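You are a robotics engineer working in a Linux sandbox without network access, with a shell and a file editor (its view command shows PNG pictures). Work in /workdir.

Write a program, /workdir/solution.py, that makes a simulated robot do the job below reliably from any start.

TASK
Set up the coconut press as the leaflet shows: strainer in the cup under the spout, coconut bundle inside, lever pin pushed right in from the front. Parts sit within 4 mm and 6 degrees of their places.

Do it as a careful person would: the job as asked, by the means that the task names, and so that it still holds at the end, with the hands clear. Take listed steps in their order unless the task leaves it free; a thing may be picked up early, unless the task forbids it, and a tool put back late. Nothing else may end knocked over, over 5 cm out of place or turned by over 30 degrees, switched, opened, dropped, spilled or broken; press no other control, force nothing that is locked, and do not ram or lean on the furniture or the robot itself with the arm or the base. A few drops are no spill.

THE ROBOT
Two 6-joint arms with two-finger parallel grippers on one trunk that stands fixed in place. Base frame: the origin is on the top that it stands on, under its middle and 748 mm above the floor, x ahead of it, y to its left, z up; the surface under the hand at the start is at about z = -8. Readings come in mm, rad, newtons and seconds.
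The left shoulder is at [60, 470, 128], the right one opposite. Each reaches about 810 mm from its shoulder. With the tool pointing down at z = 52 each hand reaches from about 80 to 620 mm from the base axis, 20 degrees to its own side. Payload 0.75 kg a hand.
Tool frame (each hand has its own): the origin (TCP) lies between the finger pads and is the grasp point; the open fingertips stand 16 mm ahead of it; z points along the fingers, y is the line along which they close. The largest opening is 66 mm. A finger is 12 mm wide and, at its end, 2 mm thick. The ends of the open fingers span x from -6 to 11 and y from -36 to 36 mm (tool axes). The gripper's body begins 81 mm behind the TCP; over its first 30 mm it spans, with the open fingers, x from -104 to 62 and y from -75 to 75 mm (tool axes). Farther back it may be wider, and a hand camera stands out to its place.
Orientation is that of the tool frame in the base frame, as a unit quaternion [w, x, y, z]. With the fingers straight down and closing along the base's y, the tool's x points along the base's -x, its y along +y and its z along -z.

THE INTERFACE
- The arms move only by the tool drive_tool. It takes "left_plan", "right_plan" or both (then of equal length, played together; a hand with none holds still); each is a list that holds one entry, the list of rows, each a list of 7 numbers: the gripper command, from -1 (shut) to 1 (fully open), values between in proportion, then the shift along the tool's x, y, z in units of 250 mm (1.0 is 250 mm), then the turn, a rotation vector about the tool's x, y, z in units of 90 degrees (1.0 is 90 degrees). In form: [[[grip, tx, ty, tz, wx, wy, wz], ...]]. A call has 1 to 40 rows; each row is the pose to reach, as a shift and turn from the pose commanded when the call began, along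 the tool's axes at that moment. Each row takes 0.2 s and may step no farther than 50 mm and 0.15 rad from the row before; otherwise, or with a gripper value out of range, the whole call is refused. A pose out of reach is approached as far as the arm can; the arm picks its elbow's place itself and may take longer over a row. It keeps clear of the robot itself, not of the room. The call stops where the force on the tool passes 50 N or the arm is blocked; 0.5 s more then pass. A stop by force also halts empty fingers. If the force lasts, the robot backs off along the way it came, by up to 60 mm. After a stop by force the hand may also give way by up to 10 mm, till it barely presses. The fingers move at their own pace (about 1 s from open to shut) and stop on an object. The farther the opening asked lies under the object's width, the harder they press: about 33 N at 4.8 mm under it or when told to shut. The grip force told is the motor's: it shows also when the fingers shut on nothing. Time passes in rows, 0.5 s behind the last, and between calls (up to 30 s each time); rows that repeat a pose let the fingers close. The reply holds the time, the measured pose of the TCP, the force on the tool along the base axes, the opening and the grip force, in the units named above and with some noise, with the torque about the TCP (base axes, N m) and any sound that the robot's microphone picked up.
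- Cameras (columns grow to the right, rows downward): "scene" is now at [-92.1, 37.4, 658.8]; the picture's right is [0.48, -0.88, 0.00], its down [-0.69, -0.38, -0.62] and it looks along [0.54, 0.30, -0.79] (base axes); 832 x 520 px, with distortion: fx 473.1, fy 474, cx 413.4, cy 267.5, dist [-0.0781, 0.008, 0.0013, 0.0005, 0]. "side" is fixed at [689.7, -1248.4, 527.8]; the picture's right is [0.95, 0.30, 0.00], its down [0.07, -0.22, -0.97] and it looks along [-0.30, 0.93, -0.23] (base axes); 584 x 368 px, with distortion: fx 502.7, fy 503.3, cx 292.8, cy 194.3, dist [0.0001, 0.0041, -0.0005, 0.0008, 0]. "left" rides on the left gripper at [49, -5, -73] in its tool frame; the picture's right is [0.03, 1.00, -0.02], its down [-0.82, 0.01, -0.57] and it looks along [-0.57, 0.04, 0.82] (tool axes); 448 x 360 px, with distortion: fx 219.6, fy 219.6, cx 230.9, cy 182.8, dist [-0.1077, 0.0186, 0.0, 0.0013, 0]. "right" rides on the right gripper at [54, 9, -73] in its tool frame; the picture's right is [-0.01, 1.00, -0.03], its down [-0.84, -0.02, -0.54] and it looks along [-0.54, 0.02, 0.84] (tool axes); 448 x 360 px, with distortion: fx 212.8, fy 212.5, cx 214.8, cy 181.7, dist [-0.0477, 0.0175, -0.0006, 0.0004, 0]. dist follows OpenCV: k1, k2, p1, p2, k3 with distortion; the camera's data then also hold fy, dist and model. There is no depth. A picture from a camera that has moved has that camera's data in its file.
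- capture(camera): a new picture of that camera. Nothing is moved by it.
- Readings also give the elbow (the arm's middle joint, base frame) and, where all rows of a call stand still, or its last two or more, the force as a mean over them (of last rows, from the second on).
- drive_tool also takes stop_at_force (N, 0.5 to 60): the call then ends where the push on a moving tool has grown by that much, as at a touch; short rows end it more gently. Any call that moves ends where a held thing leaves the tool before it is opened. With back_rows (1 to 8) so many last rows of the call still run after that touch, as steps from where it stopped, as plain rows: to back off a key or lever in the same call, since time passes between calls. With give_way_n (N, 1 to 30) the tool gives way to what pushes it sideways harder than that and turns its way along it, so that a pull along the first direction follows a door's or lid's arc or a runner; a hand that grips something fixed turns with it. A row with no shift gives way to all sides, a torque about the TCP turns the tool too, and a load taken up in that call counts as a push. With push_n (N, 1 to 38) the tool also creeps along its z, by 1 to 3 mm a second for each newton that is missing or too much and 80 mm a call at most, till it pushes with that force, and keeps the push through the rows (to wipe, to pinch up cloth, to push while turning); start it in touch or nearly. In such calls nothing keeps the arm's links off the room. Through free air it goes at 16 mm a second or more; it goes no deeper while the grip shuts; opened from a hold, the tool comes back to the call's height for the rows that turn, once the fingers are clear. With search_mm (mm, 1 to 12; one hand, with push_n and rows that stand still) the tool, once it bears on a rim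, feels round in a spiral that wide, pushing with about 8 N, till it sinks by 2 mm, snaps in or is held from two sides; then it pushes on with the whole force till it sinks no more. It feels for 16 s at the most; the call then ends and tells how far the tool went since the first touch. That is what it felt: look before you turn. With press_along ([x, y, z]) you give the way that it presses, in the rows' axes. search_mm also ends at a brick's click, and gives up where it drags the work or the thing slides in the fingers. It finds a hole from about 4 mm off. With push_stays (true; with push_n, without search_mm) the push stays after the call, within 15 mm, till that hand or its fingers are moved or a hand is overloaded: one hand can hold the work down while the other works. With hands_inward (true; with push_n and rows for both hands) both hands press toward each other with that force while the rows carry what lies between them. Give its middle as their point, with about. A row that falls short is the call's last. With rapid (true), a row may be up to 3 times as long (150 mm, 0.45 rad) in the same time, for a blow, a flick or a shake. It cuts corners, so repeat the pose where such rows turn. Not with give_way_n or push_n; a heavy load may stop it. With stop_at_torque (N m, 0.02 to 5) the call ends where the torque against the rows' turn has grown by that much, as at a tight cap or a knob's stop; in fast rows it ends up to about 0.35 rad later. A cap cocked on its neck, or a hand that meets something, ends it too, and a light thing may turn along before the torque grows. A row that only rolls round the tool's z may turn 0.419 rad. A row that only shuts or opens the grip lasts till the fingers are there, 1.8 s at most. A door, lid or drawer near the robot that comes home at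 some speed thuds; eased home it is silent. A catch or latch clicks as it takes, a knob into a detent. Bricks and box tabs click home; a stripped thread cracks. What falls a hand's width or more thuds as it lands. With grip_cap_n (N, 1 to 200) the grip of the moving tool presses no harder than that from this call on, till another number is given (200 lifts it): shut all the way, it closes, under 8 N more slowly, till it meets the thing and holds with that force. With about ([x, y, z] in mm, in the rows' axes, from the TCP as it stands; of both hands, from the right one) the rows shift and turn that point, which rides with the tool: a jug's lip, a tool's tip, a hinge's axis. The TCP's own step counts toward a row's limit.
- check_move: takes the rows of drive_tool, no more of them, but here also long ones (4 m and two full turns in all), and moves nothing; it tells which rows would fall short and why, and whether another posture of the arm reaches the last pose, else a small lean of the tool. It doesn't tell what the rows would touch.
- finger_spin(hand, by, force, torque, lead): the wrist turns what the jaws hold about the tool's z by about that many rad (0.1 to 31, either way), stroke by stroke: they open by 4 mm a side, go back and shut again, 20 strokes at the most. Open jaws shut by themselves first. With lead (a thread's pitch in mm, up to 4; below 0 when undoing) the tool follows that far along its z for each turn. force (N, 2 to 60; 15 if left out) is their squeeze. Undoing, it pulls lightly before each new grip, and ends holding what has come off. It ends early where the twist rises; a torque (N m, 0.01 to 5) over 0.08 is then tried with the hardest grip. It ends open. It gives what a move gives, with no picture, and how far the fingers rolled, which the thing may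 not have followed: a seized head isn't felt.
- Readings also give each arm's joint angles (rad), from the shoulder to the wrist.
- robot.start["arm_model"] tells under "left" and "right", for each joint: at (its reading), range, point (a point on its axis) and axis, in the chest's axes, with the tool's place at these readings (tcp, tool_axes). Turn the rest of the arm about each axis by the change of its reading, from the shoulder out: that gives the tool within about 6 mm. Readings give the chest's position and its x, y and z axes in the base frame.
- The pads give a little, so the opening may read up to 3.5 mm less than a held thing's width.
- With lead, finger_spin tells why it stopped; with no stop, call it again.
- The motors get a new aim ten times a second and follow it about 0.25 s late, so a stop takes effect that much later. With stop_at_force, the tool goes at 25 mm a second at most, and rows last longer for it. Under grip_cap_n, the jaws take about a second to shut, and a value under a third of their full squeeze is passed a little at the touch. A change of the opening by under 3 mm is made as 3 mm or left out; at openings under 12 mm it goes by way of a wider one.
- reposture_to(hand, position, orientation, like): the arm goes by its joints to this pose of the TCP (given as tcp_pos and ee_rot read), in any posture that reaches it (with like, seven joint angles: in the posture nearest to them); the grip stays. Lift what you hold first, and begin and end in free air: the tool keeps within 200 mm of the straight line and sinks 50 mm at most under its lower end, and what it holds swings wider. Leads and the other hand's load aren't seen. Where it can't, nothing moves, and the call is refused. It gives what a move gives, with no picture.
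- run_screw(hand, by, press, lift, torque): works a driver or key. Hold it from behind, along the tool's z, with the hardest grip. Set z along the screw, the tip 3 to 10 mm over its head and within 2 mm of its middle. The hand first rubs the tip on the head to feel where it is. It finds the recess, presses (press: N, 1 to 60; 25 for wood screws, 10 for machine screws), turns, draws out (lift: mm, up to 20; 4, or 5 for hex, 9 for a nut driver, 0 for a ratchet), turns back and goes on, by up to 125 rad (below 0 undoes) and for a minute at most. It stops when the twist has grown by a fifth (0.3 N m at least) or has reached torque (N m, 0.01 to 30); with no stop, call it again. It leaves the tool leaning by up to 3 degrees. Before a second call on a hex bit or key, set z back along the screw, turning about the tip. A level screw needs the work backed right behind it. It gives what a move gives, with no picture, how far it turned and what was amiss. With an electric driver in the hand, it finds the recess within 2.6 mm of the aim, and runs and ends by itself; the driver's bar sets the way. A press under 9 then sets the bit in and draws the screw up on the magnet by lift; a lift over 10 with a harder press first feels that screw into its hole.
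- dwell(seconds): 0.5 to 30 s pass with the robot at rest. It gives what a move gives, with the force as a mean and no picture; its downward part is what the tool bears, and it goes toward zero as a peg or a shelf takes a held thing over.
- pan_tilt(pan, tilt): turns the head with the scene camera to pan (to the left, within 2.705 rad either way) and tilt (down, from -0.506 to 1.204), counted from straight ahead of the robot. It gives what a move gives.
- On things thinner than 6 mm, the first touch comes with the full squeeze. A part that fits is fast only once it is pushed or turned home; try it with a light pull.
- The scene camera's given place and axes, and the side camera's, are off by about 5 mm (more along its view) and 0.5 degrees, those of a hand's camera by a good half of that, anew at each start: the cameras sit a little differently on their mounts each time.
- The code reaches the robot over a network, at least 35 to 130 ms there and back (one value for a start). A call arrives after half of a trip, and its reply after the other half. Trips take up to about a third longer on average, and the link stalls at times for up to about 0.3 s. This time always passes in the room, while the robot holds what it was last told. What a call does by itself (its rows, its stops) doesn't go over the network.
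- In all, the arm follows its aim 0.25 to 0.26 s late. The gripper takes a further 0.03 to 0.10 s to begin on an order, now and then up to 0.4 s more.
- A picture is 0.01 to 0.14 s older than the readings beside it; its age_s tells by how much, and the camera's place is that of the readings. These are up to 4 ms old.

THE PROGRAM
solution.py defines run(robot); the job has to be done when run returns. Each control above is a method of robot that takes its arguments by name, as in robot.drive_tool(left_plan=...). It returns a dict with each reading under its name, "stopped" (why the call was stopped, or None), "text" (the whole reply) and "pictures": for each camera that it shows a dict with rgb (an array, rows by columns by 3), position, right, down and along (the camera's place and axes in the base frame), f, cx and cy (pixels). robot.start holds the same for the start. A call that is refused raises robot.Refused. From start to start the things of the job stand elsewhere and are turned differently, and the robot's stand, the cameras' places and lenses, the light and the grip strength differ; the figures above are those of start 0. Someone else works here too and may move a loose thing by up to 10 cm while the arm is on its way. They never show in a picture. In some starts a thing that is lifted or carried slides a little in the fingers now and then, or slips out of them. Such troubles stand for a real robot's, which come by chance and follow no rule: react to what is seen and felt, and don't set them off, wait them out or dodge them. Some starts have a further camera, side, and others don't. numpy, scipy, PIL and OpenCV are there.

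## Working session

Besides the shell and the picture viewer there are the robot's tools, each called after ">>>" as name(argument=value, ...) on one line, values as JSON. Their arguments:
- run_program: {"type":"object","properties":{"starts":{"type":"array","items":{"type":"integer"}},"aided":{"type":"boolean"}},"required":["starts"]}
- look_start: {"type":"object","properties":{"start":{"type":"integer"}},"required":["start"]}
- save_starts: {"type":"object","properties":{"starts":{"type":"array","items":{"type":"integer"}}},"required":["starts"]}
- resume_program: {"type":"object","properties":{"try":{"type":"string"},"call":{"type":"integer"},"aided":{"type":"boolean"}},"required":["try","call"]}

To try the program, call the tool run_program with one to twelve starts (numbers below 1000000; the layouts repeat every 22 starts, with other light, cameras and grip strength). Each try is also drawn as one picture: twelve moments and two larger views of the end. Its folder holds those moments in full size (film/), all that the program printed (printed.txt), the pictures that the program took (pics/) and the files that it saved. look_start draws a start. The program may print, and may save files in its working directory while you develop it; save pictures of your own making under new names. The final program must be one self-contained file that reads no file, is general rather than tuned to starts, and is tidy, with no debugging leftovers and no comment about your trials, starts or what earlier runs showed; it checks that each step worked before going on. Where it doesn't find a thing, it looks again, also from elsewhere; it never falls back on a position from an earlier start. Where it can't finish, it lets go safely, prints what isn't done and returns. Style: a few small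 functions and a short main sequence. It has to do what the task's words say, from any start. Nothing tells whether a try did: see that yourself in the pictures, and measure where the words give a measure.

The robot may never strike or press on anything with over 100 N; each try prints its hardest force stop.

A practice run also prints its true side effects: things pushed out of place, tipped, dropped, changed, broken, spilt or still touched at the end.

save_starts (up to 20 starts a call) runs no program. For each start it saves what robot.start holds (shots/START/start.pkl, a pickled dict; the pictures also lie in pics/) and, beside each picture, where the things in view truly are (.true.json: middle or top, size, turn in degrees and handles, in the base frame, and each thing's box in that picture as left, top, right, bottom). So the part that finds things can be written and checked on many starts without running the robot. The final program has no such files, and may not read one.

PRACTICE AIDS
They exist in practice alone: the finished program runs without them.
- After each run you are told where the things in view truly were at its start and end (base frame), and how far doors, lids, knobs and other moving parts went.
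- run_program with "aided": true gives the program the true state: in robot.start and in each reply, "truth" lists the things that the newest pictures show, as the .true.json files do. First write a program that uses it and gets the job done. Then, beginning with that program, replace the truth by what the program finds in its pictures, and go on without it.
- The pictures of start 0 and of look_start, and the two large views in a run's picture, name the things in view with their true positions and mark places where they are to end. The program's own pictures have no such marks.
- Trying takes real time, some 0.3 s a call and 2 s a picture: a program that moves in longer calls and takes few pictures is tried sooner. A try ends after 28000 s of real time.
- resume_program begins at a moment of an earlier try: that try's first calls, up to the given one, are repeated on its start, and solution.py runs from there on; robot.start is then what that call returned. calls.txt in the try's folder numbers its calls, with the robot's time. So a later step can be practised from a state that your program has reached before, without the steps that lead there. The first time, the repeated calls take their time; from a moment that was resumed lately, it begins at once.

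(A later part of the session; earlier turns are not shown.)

>>> run_program(starts=[0,1,2,4,27,6,7,8,9,10,11,12])

```text
start 0: the program ran to its end; ended at 50 s after 34 calls; force stops 0; side effects: none; picture: runs/007_start0/film.png
truly, at the start (base frame, mm): milk cup middle [89.0, 266.0, 15.0], turned 96.0 degrees; milk strainer middle [214.0, 499.0, 4.0], turned 137.0 degrees; spouted pan middle [343.0, 471.0, 3.0], turned -63.0 degrees; drain disc middle [416.0, 352.0, -2.0], turned 73.0 degrees; pierced sleeve middle [509.0, 522.0, 27.0], turned 22.0 degrees; coconut bundle middle [224.0, -92.0, 11.0], turned -103.0 degrees; plunger middle [444.0, -93.0, 18.0], turned -55.0 degrees; press lever middle [193.0, 161.0, 5.0], turned -79.0 degrees; pivot pin middle [335.0, -13.0, 1.0], turned -73.0 degrees; powder drawer middle [290.0, -349.0, 15.0], turned -97.0 degrees; clamp plate middle [481.0, -475.0, 8.0], turned -84.0 degrees; plate rest middle [481.0, -475.0, -2.0], turned -84.0 degrees; spacer middle [291.0, -254.0, 6.0], turned -92.0 degrees; picture leaflet middle [604.0, 221.0, 123.0], turned -83.0 degrees; copper hopper middle [475.0, -249.0, 21.0], turned -99.0 degrees; wing nut middle [297.0, -202.0, 4.0], turned -46.0 degrees
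truly, at the end (base frame, mm): milk cup middle [89.0, 266.0, 15.0], turned 96.0 degrees; milk strainer middle [214.0, 499.0, 4.0], turned 137.0 degrees; spouted pan middle [343.0, 471.0, 3.0], turned -63.0 degrees; drain disc middle [416.0, 352.0, -2.0], turned 73.0 degrees; pierced sleeve middle [509.0, 522.0, 27.0], turned 22.0 degrees; coconut bundle middle [224.0, -92.0, 11.0], turned -103.0 degrees; plunger middle [444.0, -93.0, 18.0], turned -55.0 degrees; press lever middle [193.0, 161.0, 5.0], turned -79.0 degrees; pivot pin middle [335.0, -13.0, 1.0], turned -73.0 degrees; powder drawer middle [290.0, -349.0, 15.0], turned -97.0 degrees; woven tray middle [135.0, 748.0, 5.0], turned -85.0 degrees; drip plate middle [388.0, 723.0, 1.0], turned -86.0 degrees; coffee cup middle [310.0, 860.0, 27.0], turned -61.0 degrees; clamp plate middle [481.0, -475.0, 8.0], turned -84.0 degrees; plate rest middle [481.0, -475.0, -2.0], turned -84.0 degrees; spacer middle [291.0, -254.0, 6.0], turned -92.0 degrees

start 1: the program ran to its end; ended at 51 s after 34 calls; force stops 0; side effects: none; picture: runs/007_start1/film.png
truly, at the start (base frame, mm): milk cup middle [118.0, 324.0, 17.0], turned 44.0 degrees; milk strainer middle [215.0, 410.0, 6.0], turned -67.0 degrees; spouted pan middle [327.0, 410.0, 5.0], turned -100.0 degrees; drain disc middle [463.0, 511.0, 0.0], turned -84.0 degrees; pierced sleeve middle [368.0, 304.0, 30.0], turned 173.0 degrees; coconut bundle middle [328.0, -55.0, 13.0], turned -74.0 degrees; plunger middle [411.0, 99.0, 21.0], turned -83.0 degrees; press lever middle [210.0, 107.0, 8.0], turned -85.0 degrees; pivot pin middle [336.0, -136.0, 3.0], turned -99.0 degrees; powder drawer middle [277.0, -393.0, 16.0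], turned -79.0 degrees; washing-up liquid middle [435.0, -269.0, 95.0], turned 175.0 degrees; copper hopper middle [450.0, -375.0, 24.0], turned -48.0 degrees; clamp plate middle [468.0, -504.0, 9.0], turned -86.0 degrees; plate rest middle [468.0, -504.0, 0.0], turned -86.0 degrees; wing nut middle [339.0, -261.0, 4.0], turned -135.0 degrees; spacer middle [186.0, -263.0, 7.0], turned -106.0 degrees
truly, at the end (base frame, mm): milk cup middle [118.0, 324.0, 17.0], turned 44.0 degrees; milk strainer middle [215.0, 410.0, 6.0], turned -67.0 degrees; spouted pan middle [327.0, 410.0, 5.0], turned -100.0 degrees; drain disc middle [463.0, 511.0, 0.0], turned -84.0 degrees; pierced sleeve middle [368.0, 304.0, 30.0], turned 173.0 degrees; coconut bundle middle [328.0, -55.0, 13.0], turned -74.0 degrees; plunger middle [411.0, 99.0, 21.0], turned -83.0 degrees; press lever middle [210.0, 107.0, 8.0], turned -85.0 degrees; pivot pin middle [336.0, -136.0, 3.0], turned -99.0 degrees; drip plate middle [301.0, 670.0, 2.0], turned -107.0 degrees; powder drawer middle [277.0, -393.0, 16.0], turned -79.0 degrees; woven tray middle [109.0, 712.0, 6.0], turned -83.0 degrees; coffee cup middle [273.0, 822.0, 27.0], turned -51.0 degrees; clamp plate middle [468.0, -504.0, 9.0], turned -86.0 degrees; copper hopper middle [450.0, -375.0, 24.0], turned -48.0 degrees; plate rest middle [468.0, -504.0, 0.0], turned -86.0 degrees

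start 2: the program ran to its end; ended at 49 s after 34 calls; force stops 0; side effects: none; picture: runs/007_start2/film.png
truly, at the start (base frame, mm): milk cup middle [323.0, 382.0, 18.0], turned -126.0 degrees; milk strainer middle [272.0, 479.0, 7.0], turned -103.0 degrees; spouted pan middle [84.0, 235.0, 6.0], turned 89.0 degrees; drain disc middle [447.0, 583.0, 1.0], turned -52.0 degrees; pierced sleeve middle [431.0, 369.0, 31.0], turned 98.0 degrees; coconut bundle middle [122.0, -4.0, 14.0], turned -111.0 degrees; plunger middle [467.0, 164.0, 22.0], turned 113.0 degrees; press lever middle [197.0, 200.0, 9.0], turned -99.0 degrees; pivot pin middle [450.0, 39.0, 4.0], turned -74.0 degrees; clamp plate middle [395.0, -509.0, 11.0], turned -77.0 degrees; plate rest middle [395.0, -509.0, 1.0], turned -77.0 degrees; washing-up liquid middle [567.0, 471.0, 96.0], turned -38.0 degrees; picture leaflet middle [572.0, -523.0, 123.0], turned -93.0 degrees; powder drawer middle [177.0, -320.0, 19.0], turned -90.0 degrees; wing nut middle [299.0, -243.0, 6.0], turned -151.0 degrees; copper hopper middle [446.0, -254.0, 26.0], turned -150.0 degrees
truly, at the end (base frame, mm): milk cup middle [323.0, 382.0, 18.0], turned -126.0 degrees; milk strainer middle [272.0, 479.0, 7.0], turned -103.0 degrees; spouted pan middle [84.0, 235.0, 6.0], turned 89.0 degrees; drain disc middle [447.0, 583.0, 1.0], turned -52.0 degrees; pierced sleeve middle [431.0, 369.0, 31.0], turned 98.0 degrees; coconut bundle middle [122.0, -4.0, 14.0], turned -111.0 degrees; plunger middle [467.0, 164.0, 22.0], turned 113.0 degrees; press lever middle [197.0, 200.0, 9.0], turned -99.0 degrees; pivot pin middle [450.0, 39.0, 4.0], turned -74.0 degrees; clamp plate middle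 [395.0, -509.0, 11.0], turned -77.0 degrees; plate rest middle [395.0, -509.0, 1.0], turned -77.0 degrees; woven tray middle [241.0, 819.0, 7.0], turned -142.0 degrees; powder drawer middle [177.0, -320.0, 19.0], turned -90.0 degrees; picture leaflet middle [572.0, -523.0, 123.0], turned -93.0 degrees; drip plate middle [450.0, 749.0, 3.0], turned -124.0 degrees; wing nut middle [299.0, -243.0, 6.0], turned -151.0 degrees

start 4: the program ran to its end; ended at 51 s after 34 calls; force stops 0; side effects: none; picture: runs/007_start4/film.png
truly, at the start (base frame, mm): milk cup middle [168.0, 338.0, 22.0], turned -88.0 degrees; milk strainer middle [324.0, 493.0, 10.0], turned -126.0 degrees; spouted pan middle [334.0, 382.0, 9.0], turned -105.0 degrees; drain disc middle [451.0, 93.0, 4.0], turned 77.0 degrees; pierced sleeve middle [437.0, 217.0, 35.0], turned -128.0 degrees; coconut bundle middle [290.0, -64.0, 18.0], turned -78.0 degrees; plunger middle [470.0, 400.0, 25.0], turned 71.0 degrees; press lever middle [245.0, 149.0, 12.0], turned -95.0 degrees; pivot pin middle [368.0, -99.0, 7.0], turned -92.0 degrees; powder drawer middle [249.0, -379.0, 22.0], turned -77.0 degrees; clamp plate middle [423.0, -562.0, 14.0], turned -111.0 degrees; plate rest middle [423.0, -562.0, 4.0], turned -111.0 degrees; copper hopper middle [468.0, -325.0, 25.0], turned -110.0 degrees; spacer middle [171.0, -297.0, 13.0], turned -138.0 degrees; spacer middle [274.0, -239.0, 13.0], turned -133.0 degrees; picture leaflet middle [601.0, -552.0, 128.0], turned -91.0 degrees
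truly, at the end (base frame, mm): milk cup middle [168.0, 338.0, 22.0], turned -88.0 degrees; milk strainer middle [324.0, 493.0, 10.0], turned -126.0 degrees; spouted pan middle [334.0, 382.0, 9.0], turned -105.0 degrees; drain disc middle [451.0, 93.0, 4.0], turned 77.0 degrees; pierced sleeve middle [437.0, 217.0, 35.0], turned -128.0 degrees; coconut bundle middle [290.0, -64.0, 18.0], turned -78.0 degrees; plunger middle [470.0, 400.0, 25.0], turned 71.0 degrees; press lever middle [245.0, 149.0, 12.0], turned -95.0 degrees; pivot pin middle [368.0, -99.0, 7.0], turned -92.0 degrees; woven tray middle [192.0, 736.0, 11.0], turned -91.0 degrees; powder drawer middle [249.0, -379.0, 22.0], turned -77.0 degrees; clamp plate middle [423.0, -562.0, 14.0], turned -111.0 degrees; plate rest middle [423.0, -562.0, 4.0], turned -111.0 degrees; drip plate middle [426.0, 685.0, 6.0], turned -55.0 degrees; coffee cup middle [393.0, 818.0, 34.0], turned -80.0 degrees; spacer middle [171.0, -297.0, 13.0], turned -138.0 degrees

start 27: the program ran to its end; ended at 51 s after 34 calls; force stops 0; side effects: none; picture: runs/007_start27/film.png
truly, at the start (base frame, mm): milk cup middle [189.0, 387.0, 23.0], turned -96.0 degrees; milk strainer middle [224.0, 518.0, 11.0], turned -55.0 degrees; spouted pan middle [23.0, 205.0, 10.0], turned 113.0 degrees; drain disc middle [468.0, 192.0, 5.0], turned 56.0 degrees; pierced sleeve middle [472.0, -77.0, 37.0], turned 133.0 degrees; coconut bundle middle [236.0, 4.0, 19.0], turned -39.0 degrees; plunger middle [336.0, 498.0, 27.0], turned 75.0 degrees; press lever middle [226.0, 211.0, 13.0], turned -87.0 degrees; pivot pin middle [478.0, 15.0, 9.0], turned -63.0 degrees; powder drawer middle [318.0, -283.0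, 21.0], turned -118.0 degrees; washing-up liquid middle [529.0, 589.0, 100.0], turned 18.0 degrees; copper hopper middle [482.0, -298.0, 26.0], turned -72.0 degrees; clamp plate middle [538.0, -482.0, 15.0], turned -74.0 degrees; plate rest middle [538.0, -482.0, 5.0], turned -74.0 degrees; picture leaflet middle [613.0, 225.0, 129.0], turned -83.0 degrees; spacer middle [239.0, -201.0, 13.0], turned -85.0 degrees
truly, at the end (base frame, mm): milk cup middle [189.0, 387.0, 23.0], turned -96.0 degrees; milk strainer middle [224.0, 518.0, 11.0], turned -55.0 degrees; spouted pan middle [23.0, 205.0, 10.0], turned 113.0 degrees; drain disc middle [468.0, 192.0, 5.0], turned 56.0 degrees; pierced sleeve middle [472.0, -77.0, 37.0], turned 133.0 degrees; coconut bundle middle [236.0, 4.0, 19.0], turned -39.0 degrees; plunger middle [336.0, 498.0, 27.0], turned 75.0 degrees; press lever middle [226.0, 211.0, 13.0], turned -87.0 degrees; pivot pin middle [478.0, 15.0, 9.0], turned -63.0 degrees; drip plate middle [368.0, 747.0, 7.0], turned -93.0 degrees; woven tray middle [116.0, 791.0, 11.0], turned -74.0 degrees; powder drawer middle [318.0, -283.0, 21.0], turned -118.0 degrees; washing-up liquid middle [529.0, 589.0, 100.0], turned 18.0 degrees; coffee cup middle [284.0, 877.0, 31.0], turned -52.0 degrees; clamp plate middle [538.0, -482.0, 15.0], turned -74.0 degrees; plate rest middle [538.0, -482.0, 5.0], turned -74.0 degrees

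start 6: the program ran to its end; ended at 52 s after 34 calls; force stops 0; side effects: none; picture: runs/007_start6/film.png
truly, at the start (base frame, mm): milk cup middle [165.0, 252.0, 22.0], turned -112.0 degrees; milk strainer middle [261.0, 474.0, 11.0], turned -78.0 degrees; spouted pan middle [396.0, 400.0, 10.0], turned -129.0 degrees; drain disc middle [230.0, 353.0, 6.0], turned 70.0 degrees; pierced sleeve middle [600.0, 476.0, 35.0], turned -6.0 degrees; coconut bundle middle [312.0, -119.0, 19.0], turned -125.0 degrees; plunger middle [456.0, 67.0, 26.0], turned -162.0 degrees; press lever middle [239.0, 144.0, 13.0], turned -93.0 degrees; pivot pin middle [409.0, -53.0, 9.0], turned -71.0 degrees; powder drawer middle [243.0, -362.0, 22.0], turned -46.0 degrees; clamp plate middle [443.0, -486.0, 16.0], turned -87.0 degrees; plate rest middle [443.0, -486.0, 6.0], turned -87.0 degrees; copper hopper middle [450.0, -302.0, 28.0], turned -76.0 degrees; wing nut middle [297.0, -255.0, 11.0], turned -96.0 degrees; picture leaflet middle [595.0, -569.0, 133.0], turned -95.0 degrees; spacer middle [195.0, -254.0, 15.0], turned -62.0 degrees
truly, at the end (base frame, mm): milk cup middle [165.0, 252.0, 22.0], turned -112.0 degrees; milk strainer middle [261.0, 474.0, 11.0], turned -78.0 degrees; spouted pan middle [396.0, 400.0, 10.0], turned -129.0 degrees; drain disc middle [230.0, 353.0, 6.0], turned 70.0 degrees; pierced sleeve middle [600.0, 476.0, 35.0], turned -6.0 degrees; coconut bundle middle [312.0, -119.0, 19.0], turned -125.0 degrees; plunger middle [456.0, 67.0, 26.0], turned -162.0 degrees; press lever middle [239.0, 144.0, 13.0], turned -93.0 degrees; pivot pin middle [409.0, -53.0, 9.0], turned -71.0 degrees; powder drawer middle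 [243.0, -362.0, 22.0], turned -46.0 degrees; woven tray middle [293.0, 791.0, 12.0], turned -77.0 degrees; clamp plate middle [443.0, -486.0, 16.0], turned -87.0 degrees; plate rest middle [443.0, -486.0, 6.0], turned -87.0 degrees; drip plate middle [475.0, 655.0, 7.0], turned -91.0 degrees; copper hopper middle [450.0, -302.0, 28.0], turned -76.0 degrees; wing nut middle [297.0, -255.0, 11.0], turned -96.0 degrees

start 7: the program ran to its end; ended at 50 s after 34 calls; force stops 0; side effects: none; picture: runs/007_start7/film.png
truly, at the start (base frame, mm): milk cup middle [252.0, 308.0, 14.0], turned -103.0 degrees; milk strainer middle [170.0, 367.0, 2.0], turned -140.0 degrees; spouted pan middle [376.0, 394.0, 1.0], turned -96.0 degrees; drain disc middle [382.0, 275.0, -4.0], turned -44.0 degrees; pierced sleeve middle [515.0, 457.0, 27.0], turned -30.0 degrees; coconut bundle middle [172.0, -86.0, 10.0], turned -98.0 degrees; plunger middle [346.0, -113.0, 17.0], turned 101.0 degrees; press lever middle [275.0, 115.0, 4.0], turned -93.0 degrees; pivot pin middle [455.0, -145.0, 0.0], turned -72.0 degrees; powder drawer middle [253.0, -409.0, 14.0], turned -112.0 degrees; copper hopper middle [432.0, -425.0, 20.0], turned -55.0 degrees; clamp plate middle [416.0, -566.0, 7.0], turned -96.0 degrees; plate rest middle [416.0, -566.0, -3.0], turned -96.0 degrees; wing nut middle [283.0, -304.0, 1.0], turned -136.0 degrees; wing nut middle [359.0, -281.0, 1.0], turned -89.0 degrees; picture leaflet middle [570.0, -614.0, 120.0], turned -96.0 degrees
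truly, at the end (base frame, mm): milk cup middle [252.0, 308.0, 14.0], turned -103.0 degrees; milk strainer middle [170.0, 367.0, 2.0], turned -140.0 degrees; spouted pan middle [376.0, 394.0, 1.0], turned -96.0 degrees; drain disc middle [382.0, 275.0, -4.0], turned -44.0 degrees; pierced sleeve middle [515.0, 457.0, 27.0], turned -30.0 degrees; coconut bundle middle [172.0, -86.0, 10.0], turned -98.0 degrees; plunger middle [346.0, -113.0, 17.0], turned 101.0 degrees; press lever middle [275.0, 115.0, 4.0], turned -93.0 degrees; pivot pin middle [455.0, -145.0, 0.0], turned -72.0 degrees; powder drawer middle [253.0, -409.0, 14.0], turned -112.0 degrees; woven tray middle [288.0, 719.0, 3.0], turned -99.0 degrees; copper hopper middle [432.0, -425.0, 20.0], turned -55.0 degrees; clamp plate middle [416.0, -566.0, 7.0], turned -96.0 degrees; plate rest middle [416.0, -566.0, -3.0], turned -96.0 degrees; wing nut middle [283.0, -304.0, 1.0], turned -136.0 degrees; drip plate middle [478.0, 655.0, -2.0], turned -81.0 degrees

start 8: the program ran to its end; ended at 52 s after 34 calls; force stops 0; side effects: none; picture: runs/007_start8/film.png
truly, at the start (base frame, mm): milk cup middle [92.0, 329.0, 18.0], turned 134.0 degrees; milk strainer middle [214.0, 469.0, 6.0], turned -90.0 degrees; spouted pan middle [336.0, 341.0, 5.0], turned -110.0 degrees; drain disc middle [345.0, 514.0, 0.0], turned 0.0 degrees; pierced sleeve middle [39.0, -122.0, 30.0], turned -161.0 degrees; coconut bundle middle [210.0, -87.0, 14.0], turned -110.0 degrees; plunger middle [471.0, 401.0, 21.0], turned -125.0 degrees; press lever middle [126.0, 105.0, 8.0], turned -92.0 degrees; pivot pin middle [308.0, -73.0, 4.0], turned -60.0 degrees; powder drawer middle [266.0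, -375.0, 17.0], turned -88.0 degrees; clamp plate middle [438.0, -530.0, 10.0], turned -87.0 degrees; plate rest middle [438.0, -530.0, 0.0], turned -87.0 degrees; spacer middle [185.0, -330.0, 9.0], turned -100.0 degrees; copper hopper middle [456.0, -319.0, 25.0], turned -53.0 degrees; wing nut middle [249.0, -271.0, 6.0], turned -95.0 degrees; drip plate middle [315.0, 673.0, 3.0], turned -51.0 degrees
truly, at the end (base frame, mm): milk cup middle [92.0, 329.0, 18.0], turned 134.0 degrees; milk strainer middle [214.0, 469.0, 6.0], turned -90.0 degrees; spouted pan middle [336.0, 341.0, 5.0], turned -110.0 degrees; drain disc middle [345.0, 514.0, 0.0], turned 0.0 degrees; pierced sleeve middle [39.0, -122.0, 30.0], turned -161.0 degrees; coconut bundle middle [210.0, -87.0, 14.0], turned -110.0 degrees; plunger middle [471.0, 401.0, 21.0], turned -125.0 degrees; press lever middle [126.0, 105.0, 8.0], turned -92.0 degrees; pivot pin middle [308.0, -73.0, 4.0], turned -60.0 degrees; drip plate middle [315.0, 673.0, 3.0], turned -51.0 degrees; powder drawer middle [266.0, -375.0, 17.0], turned -88.0 degrees; coffee cup middle [286.0, 804.0, 30.0], turned -43.0 degrees; woven tray middle [97.0, 721.0, 8.0], turned -82.0 degrees; clamp plate middle [438.0, -530.0, 10.0], turned -87.0 degrees; plate rest middle [438.0, -530.0, 0.0], turned -87.0 degrees; spacer middle [185.0, -330.0, 9.0], turned -100.0 degrees

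start 9: the program ran to its end; ended at 49 s after 34 calls; force stops 0; side effects: none; picture: runs/007_start9/film.png
truly, at the start (base frame, mm): milk cup middle [243.0, 381.0, 21.0], turned -67.0 degrees; milk strainer middle [314.0, 520.0, 9.0], turned -98.0 degrees; spouted pan middle [434.0, 506.0, 8.0], turned -156.0 degrees; drain disc middle [208.0, 553.0, 3.0], turned -159.0 degrees; pierced sleeve middle [503.0, -103.0, 34.0], turned 85.0 degrees; coconut bundle middle [264.0, -61.0, 17.0], turned 29.0 degrees; plunger middle [347.0, 384.0, 24.0], turned -16.0 degrees; press lever middle [200.0, 210.0, 11.0], turned -77.0 degrees; pivot pin middle [393.0, -111.0, 7.0], turned -103.0 degrees; powder drawer middle [300.0, -333.0, 20.0], turned -108.0 degrees; washing-up liquid middle [169.0, -268.0, 98.0], turned 47.0 degrees; clamp plate middle [446.0, -489.0, 14.0], turned -94.0 degrees; plate rest middle [446.0, -489.0, 3.0], turned -94.0 degrees; copper hopper middle [450.0, -326.0, 24.0], turned -77.0 degrees; picture leaflet middle [602.0, -529.0, 124.0], turned -94.0 degrees; spacer middle [247.0, -229.0, 12.0], turned -59.0 degrees
truly, at the end (base frame, mm): milk cup middle [243.0, 381.0, 21.0], turned -67.0 degrees; milk strainer middle [314.0, 520.0, 9.0], turned -98.0 degrees; spouted pan middle [434.0, 506.0, 8.0], turned -156.0 degrees; drain disc middle [208.0, 553.0, 3.0], turned -159.0 degrees; pierced sleeve middle [503.0, -103.0, 34.0], turned 85.0 degrees; coconut bundle middle [264.0, -61.0, 17.0], turned 29.0 degrees; plunger middle [347.0, 384.0, 24.0], turned -16.0 degrees; press lever middle [200.0, 210.0, 11.0], turned -77.0 degrees; pivot pin middle [393.0, -111.0, 7.0], turned -103.0 degrees; woven tray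 middle [250.0, 776.0, 10.0], turned -94.0 degrees; powder drawer middle [300.0, -333.0, 20.0], turned -108.0 degrees; washing-up liquid middle [169.0, -268.0, 98.0], turned 47.0 degrees; clamp plate middle [446.0, -489.0, 14.0], turned -94.0 degrees; plate rest middle [446.0, -489.0, 3.0], turned -94.0 degrees; copper hopper middle [450.0, -326.0, 24.0], turned -77.0 degrees; drip plate middle [475.0, 720.0, 5.0], turned -49.0 degrees

start 10: the program ran to its end; ended at 50 s after 34 calls; force stops 0; side effects: none; picture: runs/007_start10/film.png
truly, at the start (base frame, mm): milk cup middle [226.0, 358.0, 18.0], turned -28.0 degrees; milk strainer middle [252.0, 507.0, 5.0], turned 135.0 degrees; spouted pan middle [336.0, 443.0, 4.0], turned -102.0 degrees; drain disc middle [435.0, 86.0, -1.0], turned 29.0 degrees; pierced sleeve middle [473.0, -100.0, 32.0], turned 39.0 degrees; coconut bundle middle [289.0, -15.0, 13.0], turned 81.0 degrees; plunger middle [450.0, 515.0, 21.0], turned -65.0 degrees; press lever middle [183.0, 173.0, 7.0], turned -88.0 degrees; pivot pin middle [374.0, -105.0, 2.0], turned -77.0 degrees; clamp plate middle [416.0, -485.0, 8.0], turned -94.0 degrees; powder drawer middle [236.0, -338.0, 17.0], turned -114.0 degrees; plate rest middle [416.0, -485.0, -2.0], turned -94.0 degrees; copper hopper middle [376.0, -312.0, 19.0], turned -52.0 degrees; picture leaflet middle [572.0, -526.0, 131.0], turned -94.0 degrees; picture leaflet middle [605.0, 216.0, 131.0], turned -93.0 degrees; wing nut middle [358.0, -231.0, 2.0], turned -120.0 degrees
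truly, at the end (base frame, mm): milk cup middle [226.0, 358.0, 18.0], turned -28.0 degrees; milk strainer middle [252.0, 507.0, 5.0], turned 135.0 degrees; spouted pan middle [336.0, 443.0, 4.0], turned -102.0 degrees; drain disc middle [435.0, 86.0, -1.0], turned 29.0 degrees; pierced sleeve middle [473.0, -100.0, 32.0], turned 39.0 degrees; coconut bundle middle [289.0, -15.0, 13.0], turned 81.0 degrees; plunger middle [450.0, 515.0, 21.0], turned -65.0 degrees; press lever middle [183.0, 173.0, 7.0], turned -88.0 degrees; pivot pin middle [374.0, -105.0, 2.0], turned -77.0 degrees; clamp plate middle [416.0, -485.0, 8.0], turned -94.0 degrees; powder drawer middle [236.0, -338.0, 17.0], turned -114.0 degrees; plate rest middle [416.0, -485.0, -2.0], turned -94.0 degrees; woven tray middle [215.0, 817.0, 5.0], turned -104.0 degrees; drip plate middle [410.0, 709.0, 1.0], turned -58.0 degrees; copper hopper middle [376.0, -312.0, 19.0], turned -52.0 degrees; picture leaflet middle [572.0, -526.0, 131.0], turned -94.0 degrees

start 11: the program ran to its end; ended at 51 s after 34 calls; force stops 0; side effects: none; picture: runs/007_start11/film.png
truly, at the start (base frame, mm): milk cup middle [197.0, 365.0, 14.0], turned -82.0 degrees; milk strainer middle [278.0, 504.0, 3.0], turned -96.0 degrees; spouted pan middle [312.0, 387.0, 2.0], turned -97.0 degrees; drain disc middle [376.0, 252.0, -2.0], turned -180.0 degrees; pierced sleeve middle [314.0, -123.0, 27.0], turned -32.0 degrees; coconut bundle middle [255.0, -40.0, 11.0], turned -108.0 degrees; plunger middle [516.0, 497.0, 18.0], turned -64.0 degrees; press lever middle [144.0, 71.0, 5.0], turned -86.0 degrees; pivot pin middle [395.0, 7.0, 1.0], turned -58.0 degrees; powder drawer middle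 [261.0, -363.0, 16.0], turned -53.0 degrees; clamp plate middle [484.0, -530.0, 8.0], turned -99.0 degrees; copper hopper middle [482.0, -336.0, 22.0], turned -106.0 degrees; plate rest middle [484.0, -530.0, -2.0], turned -99.0 degrees; spacer middle [247.0, -257.0, 7.0], turned -55.0 degrees; picture leaflet middle [564.0, 218.0, 130.0], turned -85.0 degrees; washing-up liquid middle [494.0, -219.0, 93.0], turned -60.0 degrees
truly, at the end (base frame, mm): milk cup middle [197.0, 365.0, 14.0], turned -82.0 degrees; milk strainer middle [278.0, 504.0, 3.0], turned -96.0 degrees; spouted pan middle [312.0, 387.0, 2.0], turned -97.0 degrees; drain disc middle [376.0, 252.0, -2.0], turned -180.0 degrees; pierced sleeve middle [314.0, -123.0, 27.0], turned -32.0 degrees; coconut bundle middle [255.0, -40.0, 11.0], turned -108.0 degrees; plunger middle [516.0, 497.0, 18.0], turned -64.0 degrees; press lever middle [144.0, 71.0, 5.0], turned -86.0 degrees; pivot pin middle [395.0, 7.0, 1.0], turned -58.0 degrees; drip plate middle [267.0, 729.0, 0.0], turned -95.0 degrees; powder drawer middle [261.0, -363.0, 16.0], turned -53.0 degrees; coffee cup middle [289.0, 836.0, 26.0], turned -58.0 degrees; woven tray middle [71.0, 757.0, 5.0], turned -82.0 degrees; clamp plate middle [484.0, -530.0, 8.0], turned -99.0 degrees; plate rest middle [484.0, -530.0, -2.0], turned -99.0 degrees; spacer middle [247.0, -257.0, 7.0], turned -55.0 degrees

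start 12: the program ran to its end; ended at 49 s after 34 calls; force stops 0; side effects: none; picture: runs/007_start12/film.png
truly, at the start (base frame, mm): milk cup middle [235.0, 367.0, 17.0], turned 176.0 degrees; milk strainer middle [265.0, 497.0, 6.0], turned -132.0 degrees; spouted pan middle [406.0, 420.0, 5.0], turned -79.0 degrees; drain disc middle [403.0, 543.0, 0.0], turned 122.0 degrees; pierced sleeve middle [628.0, 467.0, 30.0], turned -89.0 degrees; coconut bundle middle [226.0, -46.0, 13.0], turned 113.0 degrees; plunger middle [335.0, -119.0, 21.0], turned -79.0 degrees; press lever middle [217.0, 167.0, 7.0], turned -89.0 degrees; pivot pin middle [420.0, -83.0, 3.0], turned -128.0 degrees; clamp plate middle [413.0, -485.0, 11.0], turned -94.0 degrees; plate rest middle [413.0, -485.0, 0.0], turned -94.0 degrees; copper hopper middle [398.0, -332.0, 22.0], turned -90.0 degrees; powder drawer middle [209.0, -353.0, 18.0], turned -94.0 degrees; picture leaflet middle [569.0, -527.0, 122.0], turned -94.0 degrees; spacer middle [209.0, -255.0, 8.0], turned -73.0 degrees; wing nut middle [343.0, -237.0, 4.0], turned -129.0 degrees
truly, at the end (base frame, mm): milk cup middle [235.0, 367.0, 17.0], turned 176.0 degrees; milk strainer middle [265.0, 497.0, 6.0], turned -132.0 degrees; spouted pan middle [406.0, 420.0, 5.0], turned -79.0 degrees; drain disc middle [403.0, 543.0, 0.0], turned 122.0 degrees; pierced sleeve middle [628.0, 467.0, 30.0], turned -89.0 degrees; coconut bundle middle [226.0, -46.0, 13.0], turned 113.0 degrees; plunger middle [335.0, -119.0, 21.0], turned -79.0 degrees; press lever middle [217.0, 167.0, 7.0], turned -89.0 degrees; pivot pin middle [420.0, -83.0, 3.0], turned -128.0 degrees; clamp plate middle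 [413.0, -485.0, 11.0], turned -94.0 degrees; woven tray middle [227.0, 781.0, 7.0], turned -94.0 degrees; powder drawer middle [209.0, -353.0, 18.0], turned -94.0 degrees; plate rest middle [413.0, -485.0, 0.0], turned -94.0 degrees; copper hopper middle [398.0, -332.0, 22.0], turned -90.0 degrees; drip plate middle [454.0, 740.0, 2.0], turned -89.0 degrees; picture leaflet middle [569.0, -527.0, 122.0], turned -94.0 degrees
```

```bash
cd /workdir && ls && ls src dev
```

```text
dev
pics
runs
shots
solution.py
src
start0
dev:
design.py
errfit.py
g1.pkl
g1.py
g2.py
load.py
m1.py
m2.py
m3.py
m4.py
measure.py
press.pkl
press2.pkl
sfm.py
sfm0.pkl
tri.py
truth.py
x1.py
x2.py
x3.py
xlib.py

src:
a_geometry.py
c_arm.py
d_views.py
```

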